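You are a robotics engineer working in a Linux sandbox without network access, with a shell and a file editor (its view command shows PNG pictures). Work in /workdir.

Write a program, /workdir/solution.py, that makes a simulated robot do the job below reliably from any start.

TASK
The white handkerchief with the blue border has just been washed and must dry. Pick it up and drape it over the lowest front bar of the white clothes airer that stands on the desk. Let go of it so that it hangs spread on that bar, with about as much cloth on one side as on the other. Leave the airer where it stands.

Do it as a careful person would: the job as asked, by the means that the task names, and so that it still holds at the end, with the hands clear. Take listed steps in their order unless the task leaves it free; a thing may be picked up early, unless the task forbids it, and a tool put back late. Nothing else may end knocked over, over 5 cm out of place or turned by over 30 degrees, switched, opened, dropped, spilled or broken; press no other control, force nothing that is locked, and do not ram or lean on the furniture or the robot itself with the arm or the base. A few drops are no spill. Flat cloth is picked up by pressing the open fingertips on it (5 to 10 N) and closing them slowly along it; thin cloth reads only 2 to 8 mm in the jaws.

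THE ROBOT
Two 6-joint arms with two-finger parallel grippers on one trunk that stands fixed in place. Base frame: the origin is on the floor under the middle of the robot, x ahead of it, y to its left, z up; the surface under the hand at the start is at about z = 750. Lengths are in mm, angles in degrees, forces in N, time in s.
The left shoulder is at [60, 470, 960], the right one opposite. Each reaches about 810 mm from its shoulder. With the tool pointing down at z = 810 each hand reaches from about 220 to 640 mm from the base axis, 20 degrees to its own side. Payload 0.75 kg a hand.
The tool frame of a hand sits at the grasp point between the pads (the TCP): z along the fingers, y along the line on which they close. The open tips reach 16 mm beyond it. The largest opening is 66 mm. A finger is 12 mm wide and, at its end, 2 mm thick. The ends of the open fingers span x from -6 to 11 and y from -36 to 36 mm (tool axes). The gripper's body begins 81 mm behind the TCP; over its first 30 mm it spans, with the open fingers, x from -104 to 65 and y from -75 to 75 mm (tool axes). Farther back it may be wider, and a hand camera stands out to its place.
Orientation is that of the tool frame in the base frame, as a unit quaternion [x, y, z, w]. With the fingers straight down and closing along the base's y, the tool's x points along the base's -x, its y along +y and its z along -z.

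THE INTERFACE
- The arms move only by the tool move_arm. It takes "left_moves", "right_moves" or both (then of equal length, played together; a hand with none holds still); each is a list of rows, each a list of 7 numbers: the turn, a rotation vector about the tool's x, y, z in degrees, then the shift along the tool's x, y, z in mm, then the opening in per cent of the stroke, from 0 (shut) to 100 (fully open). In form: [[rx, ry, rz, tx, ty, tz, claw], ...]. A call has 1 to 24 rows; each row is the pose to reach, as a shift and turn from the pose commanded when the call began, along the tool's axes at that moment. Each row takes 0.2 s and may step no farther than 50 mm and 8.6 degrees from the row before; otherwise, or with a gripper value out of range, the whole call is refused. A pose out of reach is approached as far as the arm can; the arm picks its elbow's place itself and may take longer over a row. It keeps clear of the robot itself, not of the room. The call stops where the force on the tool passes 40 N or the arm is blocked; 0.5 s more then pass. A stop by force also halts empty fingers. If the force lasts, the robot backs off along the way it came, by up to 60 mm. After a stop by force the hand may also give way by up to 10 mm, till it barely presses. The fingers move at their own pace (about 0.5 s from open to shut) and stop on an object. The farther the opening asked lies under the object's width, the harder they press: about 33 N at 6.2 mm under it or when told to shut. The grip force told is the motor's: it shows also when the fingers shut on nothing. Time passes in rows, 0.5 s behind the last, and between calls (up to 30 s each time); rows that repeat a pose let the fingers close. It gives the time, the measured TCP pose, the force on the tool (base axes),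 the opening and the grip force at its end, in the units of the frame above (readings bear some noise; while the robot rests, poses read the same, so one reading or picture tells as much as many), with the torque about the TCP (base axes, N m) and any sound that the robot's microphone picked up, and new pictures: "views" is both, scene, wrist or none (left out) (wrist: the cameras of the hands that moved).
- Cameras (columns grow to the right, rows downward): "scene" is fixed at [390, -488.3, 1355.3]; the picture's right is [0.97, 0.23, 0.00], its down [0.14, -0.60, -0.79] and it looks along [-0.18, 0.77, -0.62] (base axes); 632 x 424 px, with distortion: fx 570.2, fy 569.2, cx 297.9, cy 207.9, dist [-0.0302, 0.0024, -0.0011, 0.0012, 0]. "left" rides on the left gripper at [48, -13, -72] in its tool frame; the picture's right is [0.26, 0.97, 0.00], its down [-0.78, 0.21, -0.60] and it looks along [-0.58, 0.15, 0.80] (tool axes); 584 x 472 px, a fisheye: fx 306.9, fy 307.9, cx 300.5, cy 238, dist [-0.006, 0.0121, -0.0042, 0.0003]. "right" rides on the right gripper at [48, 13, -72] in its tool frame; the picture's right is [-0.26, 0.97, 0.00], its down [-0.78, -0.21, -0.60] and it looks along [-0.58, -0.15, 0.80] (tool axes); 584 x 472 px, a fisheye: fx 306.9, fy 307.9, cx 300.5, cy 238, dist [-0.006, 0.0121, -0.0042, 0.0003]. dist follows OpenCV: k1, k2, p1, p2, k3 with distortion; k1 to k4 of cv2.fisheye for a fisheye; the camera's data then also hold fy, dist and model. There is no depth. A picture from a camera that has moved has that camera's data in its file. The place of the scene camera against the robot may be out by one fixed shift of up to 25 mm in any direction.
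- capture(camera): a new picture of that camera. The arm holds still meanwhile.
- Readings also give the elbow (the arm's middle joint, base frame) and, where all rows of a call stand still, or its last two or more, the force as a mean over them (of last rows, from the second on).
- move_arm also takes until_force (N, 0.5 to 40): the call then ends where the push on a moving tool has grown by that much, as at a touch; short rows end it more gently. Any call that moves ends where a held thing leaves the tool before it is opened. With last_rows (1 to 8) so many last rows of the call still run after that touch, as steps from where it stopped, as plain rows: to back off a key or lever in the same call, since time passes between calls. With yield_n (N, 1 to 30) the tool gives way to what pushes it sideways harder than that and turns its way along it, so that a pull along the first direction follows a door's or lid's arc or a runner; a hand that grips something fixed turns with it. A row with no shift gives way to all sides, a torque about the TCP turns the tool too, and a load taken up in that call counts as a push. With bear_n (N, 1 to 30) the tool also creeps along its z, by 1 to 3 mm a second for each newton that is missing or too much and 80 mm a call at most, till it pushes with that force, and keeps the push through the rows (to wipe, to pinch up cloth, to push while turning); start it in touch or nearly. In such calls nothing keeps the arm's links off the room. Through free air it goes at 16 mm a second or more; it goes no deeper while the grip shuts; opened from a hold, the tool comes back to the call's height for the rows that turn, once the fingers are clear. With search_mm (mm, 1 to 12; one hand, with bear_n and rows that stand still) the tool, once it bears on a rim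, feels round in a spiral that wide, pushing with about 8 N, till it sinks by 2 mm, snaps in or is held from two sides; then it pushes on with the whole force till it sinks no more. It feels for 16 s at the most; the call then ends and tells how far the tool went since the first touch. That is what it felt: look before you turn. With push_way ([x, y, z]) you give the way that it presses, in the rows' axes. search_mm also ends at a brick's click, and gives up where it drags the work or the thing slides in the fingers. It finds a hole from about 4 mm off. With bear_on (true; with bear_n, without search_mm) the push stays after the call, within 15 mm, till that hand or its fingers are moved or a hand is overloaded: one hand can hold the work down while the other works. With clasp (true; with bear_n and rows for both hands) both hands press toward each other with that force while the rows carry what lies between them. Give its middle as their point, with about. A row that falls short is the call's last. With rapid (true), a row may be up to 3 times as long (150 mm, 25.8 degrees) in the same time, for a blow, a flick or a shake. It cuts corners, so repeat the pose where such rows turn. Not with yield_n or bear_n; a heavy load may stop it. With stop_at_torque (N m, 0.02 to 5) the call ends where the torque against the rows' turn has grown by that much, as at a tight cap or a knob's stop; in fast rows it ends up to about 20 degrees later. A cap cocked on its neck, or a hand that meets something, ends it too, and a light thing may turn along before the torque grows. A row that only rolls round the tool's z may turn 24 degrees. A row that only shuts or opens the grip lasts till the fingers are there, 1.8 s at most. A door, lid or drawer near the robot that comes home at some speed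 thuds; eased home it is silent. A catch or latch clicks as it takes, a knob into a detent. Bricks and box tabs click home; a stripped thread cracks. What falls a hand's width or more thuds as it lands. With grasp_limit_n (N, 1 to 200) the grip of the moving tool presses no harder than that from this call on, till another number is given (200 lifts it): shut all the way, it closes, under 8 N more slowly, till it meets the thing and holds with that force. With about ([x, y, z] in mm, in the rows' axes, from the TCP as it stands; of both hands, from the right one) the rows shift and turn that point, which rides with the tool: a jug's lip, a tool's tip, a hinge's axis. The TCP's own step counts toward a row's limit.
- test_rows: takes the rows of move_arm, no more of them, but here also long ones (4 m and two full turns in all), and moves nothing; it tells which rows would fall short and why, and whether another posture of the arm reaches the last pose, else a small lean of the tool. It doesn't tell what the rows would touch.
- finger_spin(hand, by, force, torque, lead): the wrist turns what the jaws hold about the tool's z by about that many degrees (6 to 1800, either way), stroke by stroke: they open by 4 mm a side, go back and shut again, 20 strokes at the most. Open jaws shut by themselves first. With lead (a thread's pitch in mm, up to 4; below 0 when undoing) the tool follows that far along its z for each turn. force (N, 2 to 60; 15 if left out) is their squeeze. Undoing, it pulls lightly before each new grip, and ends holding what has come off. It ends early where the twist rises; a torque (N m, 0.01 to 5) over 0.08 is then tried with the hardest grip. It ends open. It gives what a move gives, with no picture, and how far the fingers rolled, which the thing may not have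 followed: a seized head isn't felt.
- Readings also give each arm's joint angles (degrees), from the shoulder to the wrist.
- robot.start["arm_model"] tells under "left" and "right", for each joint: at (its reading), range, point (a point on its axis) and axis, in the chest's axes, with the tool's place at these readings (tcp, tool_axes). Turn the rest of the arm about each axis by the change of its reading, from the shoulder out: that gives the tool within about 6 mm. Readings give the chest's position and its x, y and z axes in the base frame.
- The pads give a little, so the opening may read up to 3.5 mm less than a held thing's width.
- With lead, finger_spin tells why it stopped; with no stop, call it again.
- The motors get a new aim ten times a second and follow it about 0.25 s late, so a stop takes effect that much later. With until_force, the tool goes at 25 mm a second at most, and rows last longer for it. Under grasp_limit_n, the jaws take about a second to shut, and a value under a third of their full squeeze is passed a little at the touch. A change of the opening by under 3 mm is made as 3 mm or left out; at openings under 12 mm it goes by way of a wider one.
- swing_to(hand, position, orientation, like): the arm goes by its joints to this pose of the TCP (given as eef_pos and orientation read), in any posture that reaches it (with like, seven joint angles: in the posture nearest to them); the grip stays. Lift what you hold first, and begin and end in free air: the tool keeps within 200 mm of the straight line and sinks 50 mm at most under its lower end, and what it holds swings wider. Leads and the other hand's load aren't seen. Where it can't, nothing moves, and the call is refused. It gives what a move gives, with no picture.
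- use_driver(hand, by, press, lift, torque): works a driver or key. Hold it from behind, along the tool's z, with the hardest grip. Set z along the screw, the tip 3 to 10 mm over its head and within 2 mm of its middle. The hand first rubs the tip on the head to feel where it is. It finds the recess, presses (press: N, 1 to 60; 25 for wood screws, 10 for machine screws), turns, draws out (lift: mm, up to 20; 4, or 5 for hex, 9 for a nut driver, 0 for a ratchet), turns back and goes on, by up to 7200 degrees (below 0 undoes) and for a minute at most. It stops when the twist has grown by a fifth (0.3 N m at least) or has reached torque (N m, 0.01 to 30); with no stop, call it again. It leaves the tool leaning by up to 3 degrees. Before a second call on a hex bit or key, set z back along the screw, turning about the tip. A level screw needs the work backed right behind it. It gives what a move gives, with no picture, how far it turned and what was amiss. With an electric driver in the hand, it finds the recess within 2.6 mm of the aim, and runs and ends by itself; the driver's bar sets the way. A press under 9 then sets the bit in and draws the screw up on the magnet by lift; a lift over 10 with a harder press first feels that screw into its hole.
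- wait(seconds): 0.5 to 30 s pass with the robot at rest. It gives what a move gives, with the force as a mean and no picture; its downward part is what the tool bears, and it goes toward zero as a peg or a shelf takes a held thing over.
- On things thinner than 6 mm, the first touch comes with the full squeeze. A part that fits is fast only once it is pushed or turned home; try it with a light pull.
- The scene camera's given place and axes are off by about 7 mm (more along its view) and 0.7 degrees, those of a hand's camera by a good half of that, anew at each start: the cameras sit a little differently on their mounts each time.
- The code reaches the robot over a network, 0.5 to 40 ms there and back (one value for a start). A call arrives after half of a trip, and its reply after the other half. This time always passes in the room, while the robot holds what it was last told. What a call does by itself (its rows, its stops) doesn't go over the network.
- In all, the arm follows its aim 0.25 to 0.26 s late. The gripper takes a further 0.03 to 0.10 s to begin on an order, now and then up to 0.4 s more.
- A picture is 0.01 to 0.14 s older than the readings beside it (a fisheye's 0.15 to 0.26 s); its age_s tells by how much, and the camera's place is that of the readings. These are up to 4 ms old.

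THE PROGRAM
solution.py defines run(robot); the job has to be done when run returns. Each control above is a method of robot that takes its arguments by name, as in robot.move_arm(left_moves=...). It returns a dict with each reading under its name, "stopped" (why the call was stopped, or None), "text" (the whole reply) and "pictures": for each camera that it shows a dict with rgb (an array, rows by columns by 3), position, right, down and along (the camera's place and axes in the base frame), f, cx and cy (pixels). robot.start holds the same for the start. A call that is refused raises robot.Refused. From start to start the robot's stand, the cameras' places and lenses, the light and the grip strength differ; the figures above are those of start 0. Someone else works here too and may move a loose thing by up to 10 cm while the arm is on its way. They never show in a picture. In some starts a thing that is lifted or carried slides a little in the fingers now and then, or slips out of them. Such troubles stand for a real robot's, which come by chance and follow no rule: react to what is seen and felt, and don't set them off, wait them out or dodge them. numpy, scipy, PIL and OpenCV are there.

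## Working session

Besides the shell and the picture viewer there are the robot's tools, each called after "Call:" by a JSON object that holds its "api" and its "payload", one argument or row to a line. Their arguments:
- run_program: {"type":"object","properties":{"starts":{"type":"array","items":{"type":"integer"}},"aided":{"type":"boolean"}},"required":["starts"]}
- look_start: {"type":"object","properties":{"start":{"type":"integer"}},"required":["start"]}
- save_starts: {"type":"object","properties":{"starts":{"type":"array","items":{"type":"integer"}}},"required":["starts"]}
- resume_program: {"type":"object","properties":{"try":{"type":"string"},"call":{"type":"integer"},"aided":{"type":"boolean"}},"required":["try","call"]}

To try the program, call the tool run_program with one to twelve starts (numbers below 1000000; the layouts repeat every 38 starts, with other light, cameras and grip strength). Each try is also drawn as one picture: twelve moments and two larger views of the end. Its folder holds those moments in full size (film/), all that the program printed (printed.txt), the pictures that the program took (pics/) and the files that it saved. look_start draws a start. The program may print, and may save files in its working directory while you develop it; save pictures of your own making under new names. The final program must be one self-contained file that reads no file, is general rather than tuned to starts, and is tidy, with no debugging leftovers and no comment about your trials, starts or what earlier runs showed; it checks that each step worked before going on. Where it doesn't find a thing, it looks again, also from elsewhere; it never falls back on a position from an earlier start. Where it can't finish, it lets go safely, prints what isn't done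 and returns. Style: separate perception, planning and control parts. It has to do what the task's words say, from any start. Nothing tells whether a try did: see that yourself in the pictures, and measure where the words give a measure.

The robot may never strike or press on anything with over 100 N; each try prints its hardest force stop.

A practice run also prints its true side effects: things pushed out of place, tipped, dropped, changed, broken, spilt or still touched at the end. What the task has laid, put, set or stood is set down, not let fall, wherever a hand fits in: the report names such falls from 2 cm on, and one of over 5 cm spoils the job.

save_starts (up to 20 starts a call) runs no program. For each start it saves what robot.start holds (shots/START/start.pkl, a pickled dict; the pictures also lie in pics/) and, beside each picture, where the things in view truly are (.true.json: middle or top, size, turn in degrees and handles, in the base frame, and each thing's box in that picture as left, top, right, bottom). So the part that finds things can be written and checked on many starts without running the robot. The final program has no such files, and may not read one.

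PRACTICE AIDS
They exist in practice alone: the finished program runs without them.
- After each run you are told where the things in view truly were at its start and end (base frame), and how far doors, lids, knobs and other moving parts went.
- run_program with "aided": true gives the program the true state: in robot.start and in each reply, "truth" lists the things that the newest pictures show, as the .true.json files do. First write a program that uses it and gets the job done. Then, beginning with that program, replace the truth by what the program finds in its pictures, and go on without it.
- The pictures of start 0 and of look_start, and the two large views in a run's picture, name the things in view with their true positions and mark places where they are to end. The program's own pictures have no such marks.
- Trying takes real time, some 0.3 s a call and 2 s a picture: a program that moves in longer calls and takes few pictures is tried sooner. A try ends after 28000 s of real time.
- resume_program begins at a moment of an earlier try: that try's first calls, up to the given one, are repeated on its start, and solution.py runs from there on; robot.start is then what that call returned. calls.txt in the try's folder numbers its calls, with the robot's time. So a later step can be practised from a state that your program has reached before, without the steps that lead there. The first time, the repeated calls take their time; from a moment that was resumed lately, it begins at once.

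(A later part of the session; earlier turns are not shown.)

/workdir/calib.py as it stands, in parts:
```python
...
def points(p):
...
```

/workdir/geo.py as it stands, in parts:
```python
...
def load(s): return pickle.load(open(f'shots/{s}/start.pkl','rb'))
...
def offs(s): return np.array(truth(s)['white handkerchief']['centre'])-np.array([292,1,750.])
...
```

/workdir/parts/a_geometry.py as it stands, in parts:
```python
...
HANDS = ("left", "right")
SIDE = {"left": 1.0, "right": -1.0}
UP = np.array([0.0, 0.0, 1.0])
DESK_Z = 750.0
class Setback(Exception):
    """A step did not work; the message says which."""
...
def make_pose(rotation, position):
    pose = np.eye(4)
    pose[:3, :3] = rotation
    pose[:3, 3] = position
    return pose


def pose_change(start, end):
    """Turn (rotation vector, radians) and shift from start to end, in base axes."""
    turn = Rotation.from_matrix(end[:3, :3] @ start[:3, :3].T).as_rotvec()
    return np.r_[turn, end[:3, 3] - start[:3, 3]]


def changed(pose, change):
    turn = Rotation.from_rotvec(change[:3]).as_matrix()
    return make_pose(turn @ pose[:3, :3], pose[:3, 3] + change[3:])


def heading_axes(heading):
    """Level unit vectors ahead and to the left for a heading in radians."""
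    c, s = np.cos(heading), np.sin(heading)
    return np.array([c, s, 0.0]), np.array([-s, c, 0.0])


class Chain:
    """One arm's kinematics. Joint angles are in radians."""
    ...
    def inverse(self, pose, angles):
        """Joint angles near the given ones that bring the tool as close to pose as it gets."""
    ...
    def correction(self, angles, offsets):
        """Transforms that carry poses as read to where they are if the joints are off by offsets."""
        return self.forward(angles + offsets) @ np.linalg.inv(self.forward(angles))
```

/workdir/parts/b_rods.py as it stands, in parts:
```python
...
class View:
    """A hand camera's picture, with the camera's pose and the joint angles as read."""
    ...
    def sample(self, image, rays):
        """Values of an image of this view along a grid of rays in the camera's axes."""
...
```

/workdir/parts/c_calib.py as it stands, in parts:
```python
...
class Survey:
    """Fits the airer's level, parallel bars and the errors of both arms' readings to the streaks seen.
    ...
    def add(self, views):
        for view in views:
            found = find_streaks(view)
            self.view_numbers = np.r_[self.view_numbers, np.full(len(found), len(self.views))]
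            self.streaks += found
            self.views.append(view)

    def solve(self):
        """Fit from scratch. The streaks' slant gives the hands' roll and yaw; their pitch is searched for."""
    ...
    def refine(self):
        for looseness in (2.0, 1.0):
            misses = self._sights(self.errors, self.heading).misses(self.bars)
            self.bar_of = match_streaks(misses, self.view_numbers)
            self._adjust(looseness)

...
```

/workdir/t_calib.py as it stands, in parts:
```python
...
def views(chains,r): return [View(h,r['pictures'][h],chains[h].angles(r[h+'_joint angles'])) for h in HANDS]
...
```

View /workdir/tmp/m1.png

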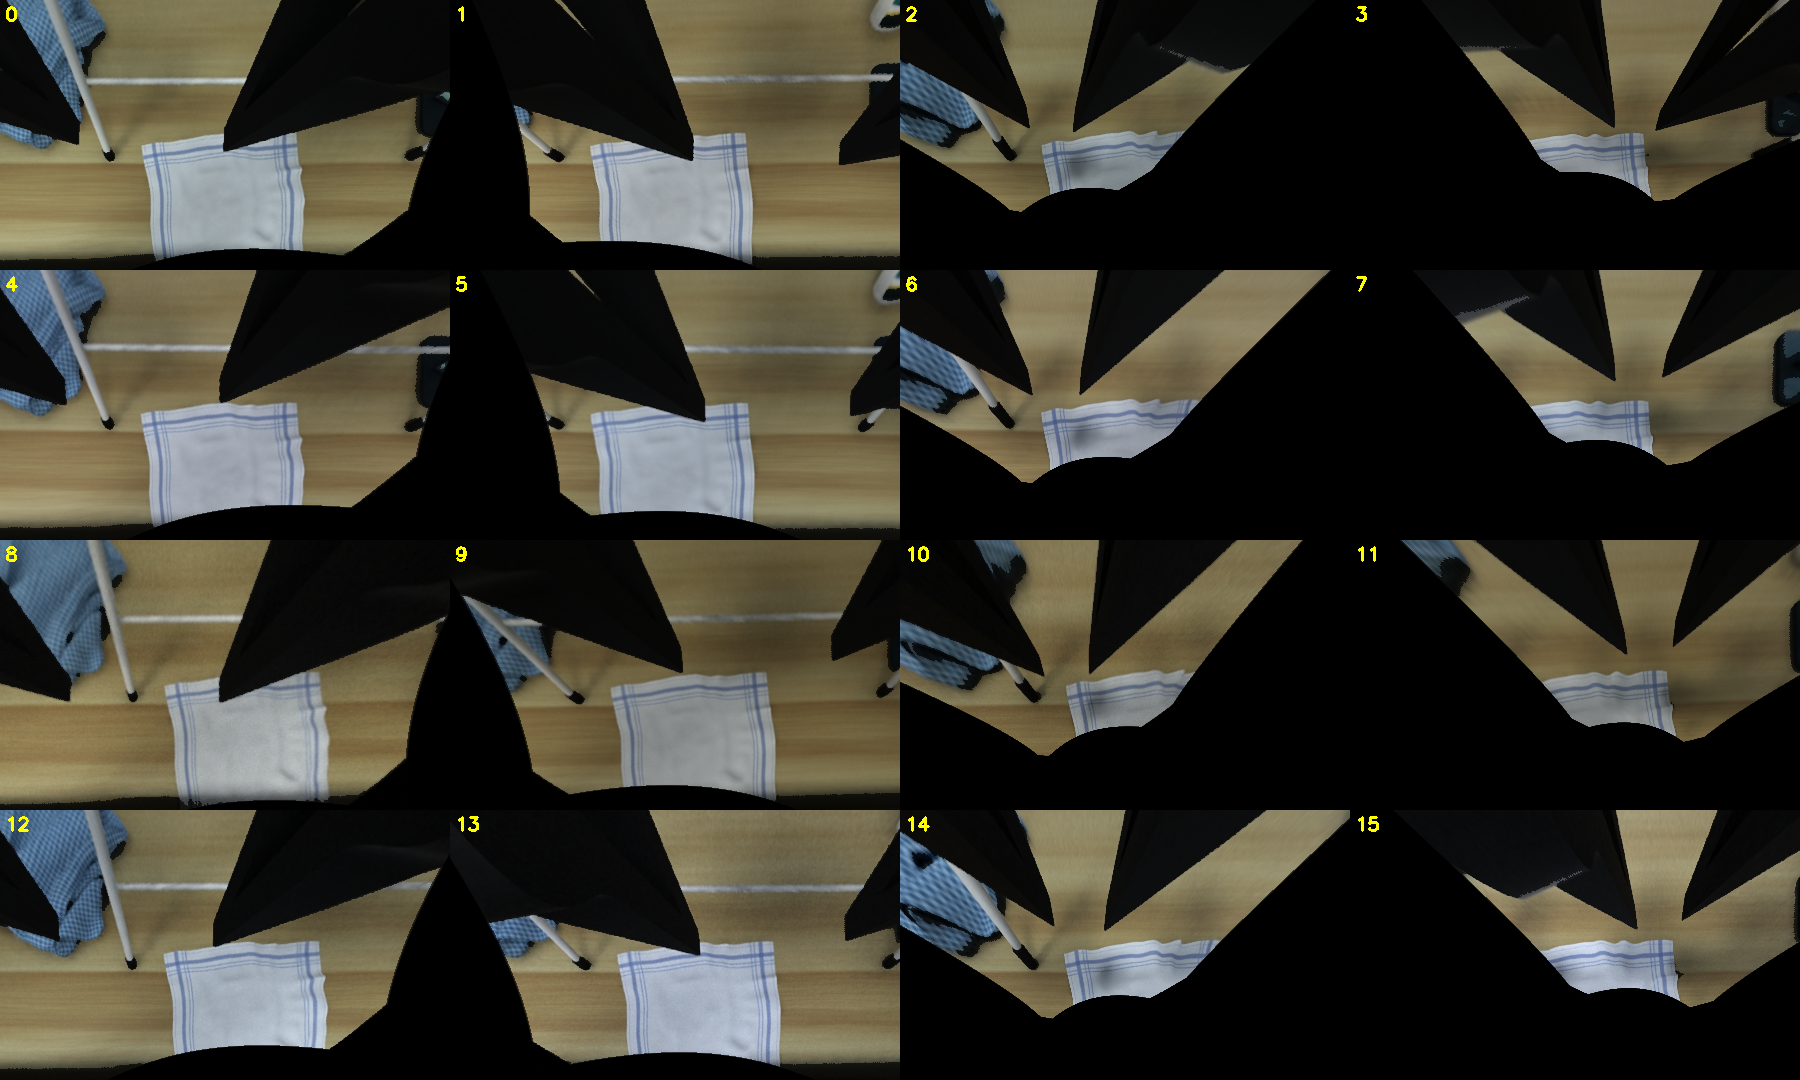

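```bash
cd /workdir && cat > parts/d_things.py <<'E'
@dataclass
class Airer:
    """The lowest front bar: its middle, the heading across it, and half its length."""
    middle: np.ndarray
    heading: float
    half_length: float
    other_bars: np.ndarray

    def point(self, ahead, left, up):
        forward, leftward = heading_axes(self.heading)
        return self.middle + ahead * forward + left * leftward + up * UP

    def local(self, point):
        """A point as (ahead, left, up) from the bar's middle."""
        return (point - self.middle) @ np.transpose([*heading_axes(self.heading), UP])


def find_airer(survey):
    """The airer from a solved survey, or None if its lowest front bar is not well established."""
    if len(survey.bars) < 3:
        return None
    lowest = np.flatnonzero(survey.bars[:, 1] < survey.bars[:, 1].min() + 60.0)
    bar = lowest[survey.bars[lowest, 0].argmin()]
    streaks = [streak for streak, number in zip(survey.streaks, survey.bar_of) if number == bar]
    if survey.bars[bar, 0] > survey.bars[:, 0].min() + 30.0 or len(streaks) < 6:
        return None

    forward, leftward = heading_axes(survey.heading)
    centre = survey.bars[bar, 0] * forward + survey.bars[bar, 1] * UP
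    edges = np.arange(-800.0, 801.0, 10.0)
    sightings = np.zeros(len(edges) - 1)
    for streak in streaks:
        camera = survey.camera(streak.view)
        rays = streak.rays @ camera[:3, :3].T
        distance = np.linalg.norm(np.cross(centre - camera[:3, 3], leftward))
        along = camera[:3, 3] @ leftward + distance * (rays @ leftward) / np.hypot(rays @ forward, rays @ UP)
        sightings += np.histogram(along, edges)[0] > 0
    stretches = ndimage.label(ndimage.binary_closing(sightings >= 3, np.ones(3)))[0]
    if not stretches.any():
        return None
    cells = np.flatnonzero(stretches == np.bincount(stretches)[1:].argmax() + 1)
    right, left = edges[cells[0]], edges[cells[-1] + 1]
    others = np.delete(survey.bars, bar, axis=0) - survey.bars[bar]
    return Airer(centre + 0.5 * (left + right) * leftward, survey.heading, 0.5 * (left - right), others)


DESK_CELL = 2.0
DESK_CELLS = np.stack(np.meshgrid(np.arange(185.0, 720.0, DESK_CELL), np.arange(-500.0, 500.0, DESK_CELL),
                                  [DESK_Z + 1.0], indexing="ij"), axis=-1)[:, :, 0]


def look_at(points, view, survey):
    """A view's colours at a grid of points, and which of the points it shows."""
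    camera = survey.camera(view)
    rays = (points - camera[:3, 3]) @ camera[:3, :3]
    shown = view.sample(cv2.erode(view.lit, np.ones((3, 3), np.uint8)), rays) > 0
    return view.sample(view.rgb, rays).astype(float), shown


def warmth(colour):
    return (colour[..., 0] - colour[..., 2]) / (colour[..., 0] + colour[..., 2] + 1.0)


def classify(points, views, survey):
    """For a grid of points: is there no wood behind it in any view, is it white, is it shown at all."""
    wood, white, shown = np.zeros((3, *points.shape[:2]), bool)
    for view in views:
        desk, desk_shown = look_at(DESK_CELLS[::3, ::3], view, survey)
        if not desk_shown.any():
            continue
        colour, here = look_at(points, view, survey)
        coolness = np.percentile(warmth(desk[desk_shown]), 75) - warmth(colour)
        wood |= here & (coolness < 0.15)
        white |= here & (coolness > 0.15) & (coolness < 0.38)
        shown |= here
    return shown & ~wood, white & ~wood, shown


def cloth_region(views, survey):
    """The desk cells behind the largest mostly white patch, and the cells that are shown."""
    covered, white, shown = classify(DESK_CELLS, views, survey)
    solid = cv2.morphologyEx(covered.astype(np.uint8), cv2.MORPH_OPEN, np.ones((15, 15), np.uint8))
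    patches, count = ndimage.label(solid)
    if not count:
        return np.zeros_like(shown), shown
    merit = ndimage.sum(np.where(white, 1.0, -1.0), patches, np.arange(1, count + 1))
    patch = (patches == merit.argmax() + 1) & (merit.max() * DESK_CELL ** 2 > 2500.0)
    return ndimage.binary_dilation(patch, iterations=5, mask=covered), shown


def far_corner(region, shown, hand, heading):
    """The cloth's far corner on one hand's side, or None where it is not in plain sight."""
    if not region.any():
        return None
    forward, leftward = heading_axes(heading)
    cells = DESK_CELLS[region]
    corner = cells[np.argsort(cells @ (forward + SIDE[hand] * leftward))[-3:]].mean(axis=0)
    around = np.linalg.norm(DESK_CELLS - corner, axis=2) < 10.0
    return corner if shown[around].mean() > 0.9 else None


@dataclass
class Cloth:
    """The far edge of the square handkerchief, by the corner on each hand's side."""
    corners: dict

    @property
    def size(self):
        return np.linalg.norm(self.corners["left"] - self.corners["right"])

    @property
    def heading(self):
        edge = self.corners["left"] - self.corners["right"]
        return np.arctan2(-edge[0], edge[1])


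def find_cloth(views, survey):
    region, shown = cloth_region(views, survey)
    corners = {hand: far_corner(region, shown, hand, survey.heading) for hand in HANDS}
    if any(corner is None for corner in corners.values()):
        return None
    cloth = Cloth(corners)
    return cloth if cloth.size > 200.0 else None


def refine_cloth(cloth, views, survey):
    """Each corner from its own hand's close view; None if one is no longer about where it was."""
    corners = {}
    for view in views:
        corner = far_corner(*cloth_region([view], survey), view.hand, cloth.heading)
        if corner is None or np.linalg.norm(corner - cloth.corners[view.hand]) > 25.0:
            return None
        corners[view.hand] = corner
    return Cloth(corners)


E
cat > t_cloth.py <<'E'
from t_calib import *
exec(open('parts/d_things.py').read())
for s in [6, 8, 9, 10, 11, 12, 13, 15, 16, 17, 18, 19]:
    log=pickle.load(open(f'runs/015_start{s}/log.pkl','rb')); ch={h:Chain(log[0],h) for h in HANDS}
    S=Survey(ch); V=[None]+[views(ch,r) for r in log[1:]]
    for v in V[1:6]: S.add(v)
    S.solve(); o=offs(s); T={'left':np.array([428,168,751])+o,'right':np.array([451,-142,751])+o}
    A=find_airer(S); c=find_cloth(V[1],S); out=[str(s),'ends',(A.point(0,A.half_length,0)-o).round(),(A.point(0,-A.half_length,0)-o).round(),*[(c.corners[h]-T[h])[:2].round() for h in HANDS]]
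    for k in (6,7):
        S.add(V[k]); S.refine(); c=refine_cloth(c,V[k],S); out+=['|',*[(c.corners[h]-T[h])[:2].round() for h in HANDS]]
    A=find_airer(S); print(*out,'size %.0f'%c.size,'bar',(A.point(0,70,0)-o).round())
E
python3 t_cloth.py
```

```text
6 ends [452. 221. 871.] [ 454. -309.  871.] [ 4. -7.] [ 5. -1.] | [ 2. -5.] [2. 5.] | [-0. -3.] [-1.  6.] size 302 bar [446.  27. 872.]
8 ends [456. 220. 877.] [ 457. -360.  877.] [13.  0.] [15.  0.] | [10. -3.] [15.  4.] | [ 7. -1.] [13.  2.] size 309 bar [449.   0. 877.]
9 ends [451. 218. 875.] [ 448. -362.  875.] [ 6. -2.] [ 4. -1.] | [ 6. -3.] [ 5. -3.] | [ 4. -3.] [ 4. -3.] size 311 bar [446.  -2. 875.]
10 ends [445. 220. 871.] [ 445. -300.  871.] [-3. -8.] [-5. -3.] | [-7. -9.] [-5.  1.] | [-9. -9.] [-7.  3.] size 300 bar [437.  36. 872.]
11 ends [444. 230. 875.] [ 457. -350.  875.] [2. 3.] [7. 7.] | [-1. -3.] [ 5. 10.] | [-2. -3.] [ 5. 10.] size 299 bar [443.   6. 875.]
12 ends [452. 221. 873.] [ 453. -359.  873.] [ 7. -7.] [ 7. -4.] | [ 4. -1.] [ 5. -1.] | [ 3. -1.] [5. 2.] size 308 bar [448.   1. 872.]
13 ends [447. 221. 873.] [ 448. -299.  873.] [ 0. -3.] [-1. -1.] | [ 0. -3.] [1. 2.] | [ 0. -3.] [1. 2.] size 306 bar [445.   1. 873.]
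15 ends [443. 223. 870.] [ 447. -357.  870.] [-7. -3.] [-3.  8.] | [-4. -3.] [-1.  1.] | [-4. -3.] [ 1. -1.] size 310 bar [444.  -2. 871.]
16 ends [444. 219. 867.] [ 442. -291.  867.] [ -8. -10.] [-11.  -1.] | [-10.  -9.] [-9.  1.] | [-11.  -7.] [-11.   3.] size 302 bar [443.  34. 867.]
17 ends [450. 223. 873.] [ 453. -297.  873.] [ 3. -5.] [7. 6.] | [3. 1.] [ 7. -2.] | [2. 1.] [ 5. -3.] size 316 bar [449.  -2. 873.]
18 ends [453. 222. 875.] [ 456. -368.  875.] [ 9. -3.] [11. -5.] | [ 8. -7.] [13. -4.] | [ 6. -7.] [11. -4.] size 309 bar [451.  -2. 875.]
19 ends [442. 218. 871.] [ 440. -282.  871.] [-6. -6.] [-10.   7.] | [-9. -5.] [-3. 10.] | [-9. -7.] [-3. 10.] size 295 bar [441.  40. 871.]
```

```bash
cd /workdir && cat > parts/e_plan.py <<'E'
# ------------------------------------------------------------------ planning

# The fingertips' edge that meets the desk, in the tool frame.
TIP = np.array([9.0, 0.0, 16.0])
# The hand's side outline from that edge: (up along the fingers, towards the camera mount).
HAND_OUTLINE = np.array([
    (0, -2), (0, 15), (58, 36), (97, 41), (100, 51), (125, 54), (128, 74), (104, 117), (127, 127),
    (150, 79), (147, 51), (175, 51), (230, 41), (240, 9), (230, -21), (128, -21), (105, -26),
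    (100, -53), (88, -57), (76, -46), (92, -19), (58, -18)], np.float32)
HAND_HALF_WIDTH = 75.0
BAR_RADIUS = 4.0

HEM_MARGIN = 28.0
SIDE_MARGIN = 34.0
DEEPEST_PINCH = -8.0
SLACK = 6.0

# Places of the fingertips for looking, as (x, z, tilt); all lie close to the robot.
BAR_LOOKS = [(290, 1130, 35), (310, 1190, 68), (290, 1010, 45), (290, 930, 55)]
MORE_BAR_LOOKS = [(270, 1150, 55), (270, 1070, 60), (270, 970, 40), (270, 1060, 25)]
CLOTH_LOOKS = [(265, 1035, 5), (270, 1100, 12), (280, 960, 20)]
LOOK_SPREAD = 130.0


def hand_pose(tip, tilt, heading=0.0):
    """The tool pose with its fingertips level at tip, the fingers tilted forward from straight down."""
    rotation = Rotation.from_euler("ZY", [heading, np.radians(180.0 - tilt)]).as_matrix()
    return make_pose(rotation, tip - rotation @ TIP)


def tip_of(pose):
    return pose[:3, 3] + pose[:3, :3] @ TIP


def look_poses(x, z, tilt):
    return {hand: hand_pose(np.array([x, SIDE[hand] * LOOK_SPREAD, z]), tilt) for hand in HANDS}


def clearance(airer, ahead, up, tilt):
    """The gap between the bars and a hand whose tips are that far ahead of and above the lowest one."""
    sin, cos = np.sin(np.radians(tilt)), np.cos(np.radians(tilt))
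    bars = np.vstack([(0.0, 0.0), airer.other_bars]) - (ahead, up)
    in_hand = bars @ np.array([[-sin, cos], [cos, sin]])
    return min(-cv2.pointPolygonTest(HAND_OUTLINE, tuple(map(float, bar)), True) for bar in in_hand) - BAR_RADIUS


@dataclass
class Pinch:
    """Where one hand pinches the cloth."""
    point: np.ndarray
    tilt: float
    heading: float

    def pose(self, back=0.0, up=0.0):
        """The hand drawn back along its fingers and raised."""
        pose = hand_pose(self.point + up * UP, self.tilt, self.heading)
        return make_pose(pose[:3, :3], pose[:3, 3] - back * pose[:3, 2])


def plan_pinches(cloth, airer):
    """Inside each far corner, no deeper under the bar than the hand fits, tilted as the bar demands."""
    forward, leftward = heading_axes(cloth.heading)
    points = {hand: cloth.corners[hand] - HEM_MARGIN * forward - SIDE[hand] * SIDE_MARGIN * leftward
              for hand in HANDS}
    pinches = {}
    for hand, point in points.items():
        point = point - max(airer.local(point)[0] - DEEPEST_PINCH, 0.0) * forward
        ahead, _, up = airer.local(point)
        tilt = next((tilt for tilt in (15.0, 25.0, 35.0) if clearance(airer, ahead, up, tilt) > 45.0), 37.0)
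        pinches[hand] = Pinch(point, tilt, cloth.heading)
    return pinches


def hem_margins(cloth, tips):
    """How much cloth lies beyond each hand's fingertips."""
    forward = heading_axes(cloth.heading)[0]
    return {hand: (cloth.corners[hand] - tips[hand]) @ forward for hand in HANDS}


def corridor(pull):
    """Stations (ahead, up, tilt) over the lowest bar and under the next, ending pull away from it."""
    return [(-85.0, -25.0, 35.0), (-78.0, 50.0, 38.0), (-42.0, 76.0, 42.0), (-6.0, 75.0, 45.0),
            (34.0, 52.0, 50.0), (64.0, 30.0, 45.0), (88.0, 7.0, 33.0), (pull - 5.0, -12.0, 29.0),
            (np.sqrt(pull ** 2 - 30.0 ** 2), -30.0, 26.0)]


def plan_drape(cloth, airer, tips):
    """Poses that draw half of the cloth over the bar, squared up and clear of the airer's legs."""
    half_span = 0.5 * (np.linalg.norm(tips["left"] - tips["right"]) - SLACK)
    room = airer.half_length - half_span - HAND_HALF_WIDTH - 25.0
    if room < 0.0:
        raise Setback("the bar is too short for both hands")
    middle = np.clip(airer.local(0.5 * (tips["left"] + tips["right"]))[1], -room, room)
    paths = {}
    for hand, margin in hem_margins(cloth, tips).items():
        stations = corridor(0.5 * cloth.size - margin - BAR_RADIUS)
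        if min(clearance(airer, *station) for station in stations) < 15.0:
            raise Setback("the hands do not fit between the bars")
        left = middle + SIDE[hand] * half_span
        paths[hand] = [hand_pose(airer.point(ahead, left, up), tilt, airer.heading) for ahead, up, tilt in stations]
    return [{hand: paths[hand][i] for hand in HANDS} for i in range(len(paths["left"]))]


E
cat > parts/f_control.py <<'E'
# ------------------------------------------------------------------- control

OPEN, PINCH_OPENING, SHUT = 100.0, 60.0, 0.0
STROKE = 66.0
MAX_ROWS = 24
HELD_WIDTH = 0.8
PRESS_FORCE = 8.0
ARM_STIFFNESS = 0.8


class Arms:
    """Moves both hands to true poses, allowing for the joint offsets that the survey has found."""

    def __init__(self, robot):
        self.robot, self.reply = robot, robot.start
        self.chains = {hand: Chain(robot.start, hand) for hand in HANDS}
        self.survey = Survey(self.chains)
        self.aims = {hand: self._read_pose(hand) for hand in HANDS}
        self.claws = {hand: min(OPEN, OPEN * self.width(hand) / STROKE) for hand in HANDS}
        self.trims = {hand: np.zeros(6) for hand in HANDS}

    def pose(self, hand):
        return self.chains[hand].correction(self._angles(hand), self.survey.offsets(hand))[0] @ self._read_pose(hand)

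    def width(self, hand):
        return self.reply[hand + "_grip_width"]

    def lift_force(self, hand):
        return self.reply[hand + "_force"][2]

    def holds(self, hand):
        return self.width(hand) > HELD_WIDTH

    def move(self, *waypoints, step=30.0, claw=None, rest=0):
        """Take the hands through waypoints ({hand: pose}), step mm a row, and reach the opening claw on the way."""
        self._play(self._plan_rows(waypoints, step, claw, rest))

    def look(self, *waypoints, step=30.0, claw=None):
        """Move, come to rest and return both hand cameras' views."""
        self._play(self._plan_rows(waypoints, step, claw, 2), views="wrist")
        return [View(hand, self.reply["pictures"][hand], self._angles(hand)) for hand in HANDS]

    def grip(self, claw, rows):
        """Change the opening evenly over so many rows and let the fingers finish."""
        claws = {hand: np.r_[np.linspace(self.claws[hand], claw, rows + 1)[1:], [claw] * 3] for hand in HANDS}
        self._play({hand: [(self.aims[hand], value) for value in claws[hand]] for hand in HANDS})

    def trim(self, hand, change):
        """Add a turn and shift to this hand's later commands, against the joints' sag and friction."""
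        self.trims[hand] = self.trims[hand] + change

    def drop_trims(self):
        self.trims = {hand: np.zeros(6) for hand in HANDS}

    def _angles(self, hand):
        return self.chains[hand].angles(self.reply[hand + "_joint angles"])

    def _read_pose(self, hand):
        rotation = Rotation.from_quat(self.reply[hand + "_orientation"]).as_matrix()
        return make_pose(rotation, self.reply[hand + "_eef_pos"])

    def _command(self, hand, pose):
        chain, offsets = self.chains[hand], self.survey.offsets(hand)
        angles = chain.inverse(pose, self._angles(hand) + offsets) - offsets
        return changed(np.linalg.inv(chain.correction(angles, offsets)[0]) @ pose, self.trims[hand])

    def _plan_rows(self, waypoints, step, claw, rest):
        poses = {hand: [self.aims[hand]] for hand in HANDS}
        for waypoint in waypoints:
            changes = {hand: pose_change(poses[hand][-1], self._command(hand, waypoint[hand])) for hand in HANDS}
            count = int(np.ceil(max(max(np.linalg.norm(c[3:]) / step, np.degrees(np.linalg.norm(c[:3])) / 7.0, 1.0)
                                    for c in changes.values())))
            for hand in HANDS:
                start = poses[hand][-1]
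                poses[hand] += [changed(start, changes[hand] * k / count) for k in range(1, count + 1)]
        rows = {}
        for hand in HANDS:
            claws = np.linspace(self.claws[hand], self.claws[hand] if claw is None else claw, len(poses[hand]))
            rows[hand] = list(zip(poses[hand], claws))[1:]
            rows[hand] += rows[hand][-1:] * rest
        return rows

    def _play(self, rows, **last_call):
        total = len(rows["left"])
        for first in range(0, total, MAX_ROWS):
            chunk = {hand: rows[hand][first:first + MAX_ROWS] for hand in HANDS}
            arguments = {hand + "_moves": [self._row(hand, *row) for row in chunk[hand]] for hand in HANDS}
            try:
                self.reply = self.robot.move_arm(**arguments, **(last_call if first + MAX_ROWS >= total else {}))
            except self.robot.Refused as refusal:
                raise Setback(f"a move was refused: {refusal}") from refusal
            if self.reply["stopped"]:
                self.aims = {hand: self._read_pose(hand) for hand in HANDS}
                raise Setback(f"a move was stopped: {self.reply['stopped']}")
            for hand in HANDS:
                self.aims[hand], self.claws[hand] = chunk[hand][-1]

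    def _row(self, hand, pose, claw):
        relative = np.linalg.inv(self.aims[hand]) @ pose
        turn = Rotation.from_matrix(relative[:3, :3]).as_rotvec(degrees=True)
        return [float(value) for value in (*turn, *relative[:3, 3], claw)]


def poses_at(pinches, back=0.0, up=0.0):
    return {hand: pinch.pose(back, up) for hand, pinch in pinches.items()}


def check_arrived(arms, poses):
    for hand, pose in poses.items():
        if np.linalg.norm(tip_of(arms.pose(hand)) - tip_of(pose)) > 25.0:
            raise Setback(f"the {hand} hand fell short of its place")


def check_held(arms):
    for hand in HANDS:
        if not arms.holds(hand):
            raise Setback(f"the {hand} hand does not hold the handkerchief")


def press_on_cloth(arms, pinches):
    """Set the open fingertips on the cloth, level and with PRESS_FORCE."""
    hover = poses_at(pinches, up=14.0)
    arms.move(poses_at(pinches, up=35.0), hover, step=8.0, rest=1)
    check_arrived(arms, hover)
    free_force = {hand: arms.lift_force(hand) for hand in HANDS}
    for hand in HANDS:
        arms.trim(hand, pose_change(arms.pose(hand), hover[hand]))
    debug(arms, 'hover', hover)

    depths = dict.fromkeys(HANDS, 6.0)
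    for _ in range(6):
        targets = {hand: pinches[hand].pose(up=-depths[hand]) for hand in HANDS}
        arms.move(targets, step=2.5, rest=1)
        debug(arms, 'press', targets)
        settled = True
        for hand in HANDS:
            missing = PRESS_FORCE - (arms.lift_force(hand) - free_force[hand])
            lean = np.arcsin(arms.pose(hand)[2, 1])
            if missing > 1.5:
                depths[hand] = min(depths[hand] + min(missing, PRESS_FORCE) / ARM_STIFFNESS, 35.0)
            if abs(lean) > np.radians(0.4):
                arms.trim(hand, np.r_[-lean * heading_axes(pinches[hand].heading)[0], 0.0, 0.0, 0.0])
            settled &= missing <= 1.5 and abs(lean) <= np.radians(0.4)
        if settled:
            break


def pinch_cloth(arms, pinches):
    """Pinch with both hands and lift a little. Returns where the fingertips took hold."""
    press_on_cloth(arms, pinches)
    tips = {hand: tip_of(arms.pose(hand)) for hand in HANDS}
    arms.grip(SHUT, 9)
    debug(arms, 'shut')
    arms.drop_trims()
    arms.move(poses_at(pinches, back=15.0, up=25.0), step=8.0, rest=1)
    debug(arms, 'lifted')
    check_held(arms)
    return tips


E
cat > parts/g_job.py <<'E'
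# ------------------------------------------------------------------- the job

def survey_airer(arms):
    """Draw the hands back to the robot and look at the airer until its lowest front bar is found."""
    nearest = BAR_LOOKS[0][0]
    arms.move({hand: changed(arms.pose(hand), np.r_[0, 0, 0, min(nearest - arms.pose(hand)[0, 3], 0.0), 0, 0])
               for hand in HANDS}, claw=OPEN)
    for looks in (BAR_LOOKS, MORE_BAR_LOOKS):
        for look in looks + CLOTH_LOOKS[:1]:
            views = arms.look(look_poses(*look))
            arms.survey.add(views)
        arms.survey.solve()
        if find_airer(arms.survey):
            return views
    raise Setback("the airer's lowest front bar was not found")


def run(robot):
    arms = Arms(robot)
    views = survey_airer(arms)
    airer = find_airer(arms.survey)
    cloth = find_cloth(views, arms.survey)
    for back in (150.0, 65.0):
        pinches = plan_pinches(cloth, airer)
        views = arms.look(poses_at(pinches, back=back), step=20.0, claw=PINCH_OPENING)
        arms.survey.add(views)
        arms.survey.refine()
        airer = find_airer(arms.survey)
        cloth = refine_cloth(cloth, views, arms.survey)
    pinches = plan_pinches(cloth, airer)
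    note('airer', airer.middle.round(), np.degrees(airer.heading).round(1), airer.half_length, 'cloth', cloth.corners, cloth.size, pinches)
    tips = pinch_cloth(arms, pinches)
    note('margins', hem_margins(cloth, tips), tips)
    path = plan_drape(cloth, airer, tips)
    for part in (path[:2], path[2:5], path[5:]):
        arms.move(*part, step=11.0)
        debug(arms, 'carry', part[-1])
        check_held(arms)
        check_arrived(arms, part[-1])
    arms.grip(PINCH_OPENING, 2)
    arms.move(*path[-2:0:-1], step=14.0)
    debug(arms, 'back', path[1])
    for look in CLOTH_LOOKS[::-1]:
        views = arms.look(look_poses(*look), claw=OPEN)
        KEEP.append((views, arms.reply))
    import pickle
    pickle.dump(dict(errors=arms.survey.errors, heading=arms.survey.heading, airer=vars(airer), cloth=vars(cloth), start=robot.start, replies=[k[1] for k in KEEP]), open('end.pkl', 'wb'))
E
cat > parts/z_debug.py <<'E'


LOG = open('log.txt', 'w'); KEEP = []
np.set_printoptions(linewidth=200, suppress=True, precision=1)
def note(*a): print(*a, file=LOG, flush=True)
def debug(arms, tag, targets=None):
    for h in HANDS:
        p = arms.pose(h)
        e = pose_change(targets[h], p) * np.r_[[57.3] * 3, 1, 1, 1] if targets else ''
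        note(tag, h[0], arms.reply['time'], 'tip', tip_of(p), 'lean %.1f' % np.degrees(np.arcsin(p[2, 1])), e, 'F', arms.reply[h + '_force'], 'w', arms.width(h))
    for t in arms.reply.get('truth', []):
        if 'handk' in t['name']: note('    truth', t['own_corners'])
E
cat > build.sh <<'E'
#!/bin/sh
cd /workdir; cat parts/[a-g]_*.py parts/z_debug.py > solution.py; python3 -c "import ast;ast.parse(open('solution.py').read())"
E
chmod +x build.sh; ./build.sh; python3 - <<'E'
exec(open('/workdir/solution.py').read())
A=Airer(np.array([446,-70,872.]),0,290,np.array([[82,233.],[400,0]]))
st=[(-30,-121,37),(-39,-84,37)]+corridor(122)
for p,q in zip(st[:-1],st[1:]):
    print(p,[round(clearance(A,*(np.array(p)+(np.array(q)-p)*k/4))) for k in range(5)])
print(hand_pose(np.zeros(3),35), Rotation.from_matrix(hand_pose(np.zeros(3),0)[:3,:3]).as_quat())
E
```

```text
(-30, -121, 37) [28, 38, 47, 46, 44]
(-39, -84, 37) [44, 50, 57, 63, 71]
(-85.0, -25.0, 35.0) [71, 67, 69, 75, 85]
(-78.0, 50.0, 38.0) [85, 83, 83, 82, 82]
(-42.0, 76.0, 42.0) [82, 78, 74, 72, 70]
(-6.0, 75.0, 45.0) [70, 64, 59, 57, 54]
(34.0, 52.0, 50.0) [54, 46, 38, 30, 26]
(64.0, 30.0, 45.0) [26, 26, 34, 43, 42]
(88.0, 7.0, 33.0) [42, 41, 40, 40, 41]
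(117.0, -12.0, 29.0) [41, 39, 37, 35, 33]
[[-0.8  0.   0.6 -1.8]
 [ 0.   1.   0.   0. ]
 [-0.6  0.  -0.8 18.3]
 [ 0.   0.   0.   1. ]] [0. 1. 0. 0.]
```

```bash
cd /workdir && python3 - <<'E'
exec(open('/workdir/solution.py').read())
A=Airer(np.array([446,-70,872.]),0,290,np.array([[82,233.],[400,0]]))
for st in ([(-6,75,45),(30,52,52),(54,22,42),(84,3,30),(117,-12,29)],[(-6,75,45),(28,52,50),(50,22,38),(80,4,28),(117,-12,29)],[(-6,75,45),(30,50,52),(58,16,38),(86,0,29),(117,-12,29)]):
  for p,q in zip(st[:-1],st[1:]):
    print(p,[round(clearance(A,*(np.array(p)+(np.array(q)-p)*k/4))) for k in range(5)],end=' ')
  print()
E
sed -i 's/(34.0, 52.0, 50.0), (64.0, 30.0, 45.0), (88.0, 7.0, 33.0), (pull - 5.0, -12.0, 29.0)/(30.0, 50.0, 52.0), (58.0, 16.0, 38.0), (86.0, 0.0, 29.0), (pull - 5.0, -12.0, 29.0)/' parts/e_plan.py; ./build.sh
```

```text
(-6, 75, 45) [70, 64, 59, 56, 54] (30, 52, 52) [54, 50, 45, 36, 33] (54, 22, 42) [33, 33, 41, 43, 42] (84, 3, 30) [42, 41, 40, 40, 41] 
(-6, 75, 45) [70, 64, 59, 55, 53] (28, 52, 50) [53, 49, 39, 31, 30] (50, 22, 38) [30, 35, 43, 47, 46] (80, 4, 28) [46, 43, 42, 41, 41] 
(-6, 75, 45) [70, 63, 58, 54, 52] (30, 50, 52) [52, 48, 39, 31, 35] (58, 16, 38) [35, 41, 43, 41, 41] (86, 0, 29) [41, 40, 40, 40, 41] 
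```

Call:
{"api": "run_program", "payload": {
  "starts": [14,9,10,17],
  "aided": true
}}

```text
start 14: the program ran to its end; ended at 59 s after 23 calls; force stops 0; side effects: none; picture: runs/016_start14/film.png
truly, at the start (base frame, mm): white handkerchief middle [292.0, -49.0, 750.0], its own corners [[142.0, 93.0, 721.0], [147.0, -207.0, 742.0], [451.0, -192.0, 751.0], [428.0, 118.0, 751.0]], 93% lying open
truly, at the end (base frame, mm): white handkerchief middle [444.0, -43.0, 805.0], its own corners [[387.0, 116.0, 751.0], [370.0, -185.0, 752.0], [502.0, -193.0, 751.0], [490.0, 107.0, 751.0]], 37% lying open
truly, parts that move: spray bottle trigger turns from 0 (shut) to 20 (open) degrees: -0 at the start, -0 to -0 on the way, -0 at the end; lint roller drum turns from 0 (shut) to 360 (open) degrees: -0 at the start, -0 to -0 on the way, -0 at the end; blue peg arm turns from 0 (shut) to 22 (open) degrees: -0 at the start, -0 to -0 on the way, -0 at the end; red peg arm turns from 0 (shut) to 22 (open) degrees: -0 at the start, -0 to -0 on the way, -0 at the end; green peg arm turns from 0 (shut) to 22 (open) degrees: -0 at the start, -0 to -0 on the way, -0 at the end

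start 9: the program crashed; ended at 32 s after 12 calls; force stops 0; side effects: handkerchief is still touched; picture: runs/016_start9/film.png
truly, at the start (base frame, mm): white handkerchief middle [292.0, 1.0, 750.0], its own corners [[142.0, 143.0, 721.0], [147.0, -157.0, 742.0], [451.0, -142.0, 751.0], [428.0, 168.0, 751.0]], 93% lying open; spray bottle middle [680.0, -435.0, 885.0], turned -70.0 degrees; blue check shirt middle [602.0, 417.0, 767.0], its own corners (two of the hem, then the upper outer ends) [[647.0, 238.0, 761.0], [792.0, 469.0, 753.0], [679.0, 543.0, 754.0], [498.0, 288.0, 751.0]], the middle of its top edge [708.0, 352.0, 751.0], 32% lying open
truly, at the end (base frame, mm): white handkerchief middle [290.0, 11.0, 753.0], its own corners [[139.0, 147.0, 717.0], [150.0, -153.0, 746.0], [455.0, -122.0, 751.0], [415.0, 149.0, 755.0]], 90% lying open; blue check shirt middle [602.0, 417.0, 767.0], its own corners (two of the hem, then the upper outer ends) [[647.0, 238.0, 761.0], [792.0, 469.0, 753.0], [679.0, 543.0, 754.0], [498.0, 288.0, 751.0]], the middle of its top edge [708.0, 352.0, 751.0], 32% lying open; spray bottle middle [680.0, -435.0, 885.0], turned -70.0 degrees; silicone iron rest middle [515.0, -540.0, 752.0], turned -90.0 degrees
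truly, parts that move: lint roller drum turns from 0 (shut) to 360 (open) degrees: -0 at the start, -0 to -0 on the way, -0 at the end
Traceback (most recent call last):
  File "solution.py", line 782, in run
    tips = pinch_cloth(arms, pinches)
  File "solution.py", line 747, in pinch_cloth
    check_held(arms)
    ~~~~~~~~~~^^^^^^
  File "solution.py", line 707, in check_held
    raise Setback(f"the {hand} hand does not hold the handkerchief")
<run_path>.Setback: the right hand does not hold the handkerchief

start 10: the program crashed; ended at 34 s after 12 calls; force stops 0; side effects: handkerchief is still touched; picture: runs/016_start10/film.png
truly, at the start (base frame, mm): white handkerchief middle [242.0, -49.0, 750.0], its own corners [[92.0, 93.0, 721.0], [97.0, -207.0, 742.0], [401.0, -192.0, 751.0], [378.0, 118.0, 751.0]], 93% lying open; clothes airer middle [595.0, -120.0, 1399.0], turned -90.0 degrees
truly, at the end (base frame, mm): white handkerchief middle [242.0, -39.0, 753.0], its own corners [[90.0, 99.0, 721.0], [101.0, -202.0, 747.0], [410.0, -172.0, 751.0], [372.0, 103.0, 760.0]], 89% lying open; blue check shirt middle [552.0, 367.0, 767.0], its own corners (two of the hem, then the upper outer ends) [[597.0, 188.0, 761.0], [742.0, 419.0, 753.0], [629.0, 493.0, 754.0], [448.0, 238.0, 751.0]], the middle of its top edge [658.0, 302.0, 751.0], 32% lying open; spray bottle middle [630.0, -485.0, 885.0], turned -70.0 degrees; silicone iron rest middle [465.0, -590.0, 752.0], turned -90.0 degrees
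truly, parts that move: spray bottle trigger turns from 0 (shut) to 20 (open) degrees: -0 at the start, -0 to -0 on the way, -0 at the end; lint roller drum turns from 0 (shut) to 360 (open) degrees: -0 at the start, -0 to -0 on the way, -0 at the end
Traceback (most recent call last):
  File "solution.py", line 782, in run
    tips = pinch_cloth(arms, pinches)
  File "solution.py", line 747, in pinch_cloth
    check_held(arms)
    ~~~~~~~~~~^^^^^^
  File "solution.py", line 707, in check_held
    raise Setback(f"the {hand} hand does not hold the handkerchief")
<run_path>.Setback: the right hand does not hold the handkerchief

start 17: the program ran to its end; ended at 59 s after 21 calls; force stops 0; side effects: none; picture: runs/016_start17/film.png
truly, at the start (base frame, mm): white handkerchief middle [292.0, -49.0, 750.0], its own corners [[142.0, 93.0, 721.0], [147.0, -207.0, 742.0], [451.0, -192.0, 751.0], [428.0, 118.0, 751.0]], 93% lying open; spray bottle trigger middle [667.0, -451.0, 975.0], turned to -0.0 degrees (shut 0.0, open 20.0); spray bottle middle [680.0, -485.0, 885.0], turned -70.0 degrees; iron heat dial middle [515.0, -610.0, 834.0], turned to 0.0 degrees (shut 0.0, open 270.0)
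truly, at the end (base frame, mm): white handkerchief middle [447.0, -41.0, 805.0], its own corners [[396.0, 119.0, 752.0], [375.0, -181.0, 752.0], [500.0, -198.0, 751.0], [504.0, 113.0, 752.0]], 38% lying open
truly, parts that move: spray bottle trigger turns from 0 (shut) to 20 (open) degrees: -0 at the start, -0 to -0 on the way, -0 at the end; iron heat dial turns from 0 (shut) to 270 (open) degrees: 0 at the start, 0 to 0 on the way, 0 at the end; lint roller drum turns from 0 (shut) to 360 (open) degrees: -0 at the start, -0 to -0 on the way, -0 at the end; blue peg arm turns from 0 (shut) to 22 (open) degrees: -0 at the start, -0 to -0 on the way, -0 at the end; red peg arm turns from 0 (shut) to 22 (open) degrees: -0 at the start, -0 to -0 on the way, -0 at the end; green peg arm turns from 0 (shut) to 22 (open) degrees: -0 at the start, -0 to -0 on the way, -0 at the end
```

```bash
cd /workdir && for s in 9 10 14 17; do echo == $s; grep -v -e '^airer' -e truth -e '^carry' -e '^back' runs/016_start$s/log.txt | cut -c1-150; done; head -1 runs/016_start9/log.txt
```

```text
== 9
hover l 23.2 tip [407.8 130.5 769.7] lean 0.1 [0.1 0.  0.2 0.3 1.1 4.7] F [-8.9, 9.3, 6.7] w 39.0
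hover r 23.2 tip [ 427.2 -114.6  770.7] lean 0.2 [ 0.2 -0.4 -0.3  1.8 -0.5  5.7] F [-3.1, -4.7, 6.0] w 39.1
press l 26.1 tip [412.7 127.8 753. ] lean -0.4 [-0.3 -1.4 -0.3  4.7 -1.5  7.9] F [-6.6, 9.8, 15.7] w 39.2
press r 26.1 tip [ 429.3 -111.6  754.6] lean 0.1 [ 0.1 -0.9  0.2  3.8  2.4  9.6] F [-7.5, -9.6, 15.0] w 39.4
shut l 29.7 tip [413.8 125.3 753.2] lean -0.8  F [-5.2, 9.9, 12.0] w 1.8
shut r 29.7 tip [ 430.4 -109.8  754.5] lean 0.3  F [-2.0, -4.8, 10.1] w 0.0
lifted l 31.8 tip [400.  130.9 776.9] lean 0.9  F [8.4, -11.5, -11.0] w 1.8
lifted r 31.8 tip [ 417.  -116.4  778. ] lean -0.9  F [8.3, 11.0, -10.1] w 0.0
== 10
hover l 22.2 tip [346.3  74.6 771. ] lean -0.4 [-0.4 -0.3  0.1 -1.1 -0.4  6. ] F [-5.5, 9.0, 5.5] w 39.3
hover r 22.2 tip [ 368.2 -155.6  770. ] lean 0.4 [ 0.5 -0.3 -0.1  0.6  0.8  5. ] F [-3.9, -3.4, 5.7] w 39.3
press l 25.1 tip [349.2  73.1 751.5] lean -0.2 [-0.2 -0.3 -0.1  1.7 -1.9  6.5] F [-7.5, 13.4, 13.4] w 39.6
press r 25.1 tip [ 370.4 -154.7  750.5] lean -0.1 [-0.  -0.8  0.4  2.6  1.8  5.4] F [-5.4, -6.7, 12.8] w 39.6
shut l 31.5 tip [351.5  70.3 751.2] lean -0.7  F [-2.0, 3.2, 10.0] w 1.8
shut r 31.5 tip [ 371.9 -152.3  750.4] lean 0.4  F [0.0, 1.9, 8.6] w 0.0
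lifted l 33.7 tip [339.5  76.  778.2] lean 0.8  F [7.1, -15.3, -9.3] w 1.8
lifted r 33.7 tip [ 359.8 -158.4  779.5] lean -0.8  F [7.4, 9.0, -10.6] w 0.0
== 14
hover l 22.4 tip [397.5  77.6 768.9] lean 0.1 [ 0.1 -0.   0.1 -1.2  0.   3.9] F [-8.3, 11.9, 6.3] w 39.9
hover r 22.4 tip [ 414.8 -159.2  769.5] lean -0.2 [-0.2 -0.6 -0.2  0.5 -1.2  4.5] F [-6.5, -8.5, 7.1] w 40.2
press l 25.7 tip [401.   74.1 751.9] lean -0.5 [-0.5 -0.7 -0.4  2.1 -3.3  6.9] F [-6.3, 7.0, 10.7] w 39.5
press r 25.7 tip [ 416.3 -155.5  747.5] lean 0.3 [ 0.3 -0.2 -0.1  2.   2.4  2.5] F [-7.2, -9.2, 8.9] w 39.2
press l 27.2 tip [403.   71.8 751.8] lean -0.4 [-0.4 -0.7 -0.6  4.1 -5.6 11.3] F [-8.6, 12.4, 14.1] w 39.5
press r 27.2 tip [ 419.1 -153.1  747.2] lean 0.3 [ 0.4 -0.7  0.5  4.7  4.6  9.9] F [-9.2, -7.5, 16.5] w 39.5
press l 28.2 tip [403.1  71.7 751.8] lean -0.4 [-0.4 -0.7 -0.6  4.2 -5.7 11.3] F [-4.0, 6.7, 12.1] w 39.5
press r 28.2 tip [ 419.4 -152.9  747.2] lean 0.3 [ 0.4 -0.9  0.5  4.9  4.8  9.9] F [-8.0, -7.9, 15.9] w 39.5
press l 29.3 tip [403.2  71.8 751.6] lean -0.1 [-0.  -0.7 -0.6  4.3 -5.7 13.8] F [-7.8, 12.3, 16.0] w 39.5
press r 29.3 tip [ 419.6 -152.8  747.2] lean 0.3 [ 0.4 -0.9  0.5  5.1  5.   9.9] F [-6.7, -7.8, 14.7] w 39.5
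shut l 34.0 tip [404.8  71.3 751.7] lean 0.1  F [-2.6, 3.8, 12.9] w 8.8
shut r 34.0 tip [ 420.7 -149.2  747.2] lean 1.3  F [-1.0, -3.0, 10.1] w 1.8
lifted l 36.4 tip [386.8  71.7 778.8] lean -0.1  F [7.7, -17.6, -9.6] w 4.9
lifted r 36.4 tip [ 402.6 -153.4  780.6] lean 0.0  F [7.9, 15.7, -9.8] w 1.8
margins {'left': np.float64(23.86204030638225), 'right': np.float64(22.27771977374147)} {'left': array([403.2,  71.8, 751.6]), 'right': array([ 419.6,
== 17
hover l 23.3 tip [398.2  83.4 771.1] lean -0.2 [-0.2 -0.3  0.  -2.1  0.6  6.1] F [-7.2, 11.8, 5.4] w 39.0
hover r 23.3 tip [ 423.6 -162.5  770.3] lean 0.2 [ 0.2 -0.4 -0.4  0.8 -1.8  5.3] F [-6.0, -7.0, 5.8] w 39.0
press l 26.2 tip [402.6  80.5 749.8] lean -0.1 [-0.1 -0.2 -0.4  2.3 -2.3  4.8] F [-8.9, 11.6, 11.6] w 39.2
press r 26.2 tip [ 427.6 -157.4  751.7] lean -0.0 [ 0.1 -0.7  0.5  4.7  3.2  6.7] F [-8.1, -9.6, 13.7] w 39.2
press l 27.1 tip [403.6  79.6 749.7] lean -0.2 [-0.2 -0.4 -0.4  3.2 -3.2  7. ] F [-8.7, 11.6, 13.1] w 39.2
press r 27.1 tip [ 427.8 -157.2  751.7] lean -0.0 [ 0.1 -0.7  0.5  4.9  3.4  6.7] F [-7.3, -9.6, 13.4] w 39.2
shut l 35.1 tip [405.3  77.2 749.8] lean -0.6  F [-3.5, 4.9, 9.5] w 3.4
shut r 35.1 tip [ 428.  -154.9  752. ] lean 0.3  F [-3.2, -5.5, 10.6] w 2.2
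lifted l 37.2 tip [390.   78.2 779.5] lean 0.3  F [7.1, -14.1, -8.6] w 2.2
lifted r 37.2 tip [ 413.9 -157.3  780.9] lean -0.2  F [8.5, 13.3, -9.7] w 2.4
margins {'left': np.float64(24.981184379315014), 'right': np.float64(22.58133745687557)} {'left': array([403.6,  79.6, 749.7]), 'right': array([ 427.8
airer [445. -46. 875.] -0.2 265.0 cloth {'left': array([433. , 165.3, 751. ]), 'right': array([ 455.7, -146. ,  751. ])} 312.1573677205493 {'left': Pinch(point=array([407.5, 129.4, 751. ]), tilt=37.0, heading=np.float64(0.0726769100643315)), 'right': Pinch(point=array([ 425.3, -114.1,  751. ]), tilt=37.0, heading=np.float64(0.0726769100643315))}
```

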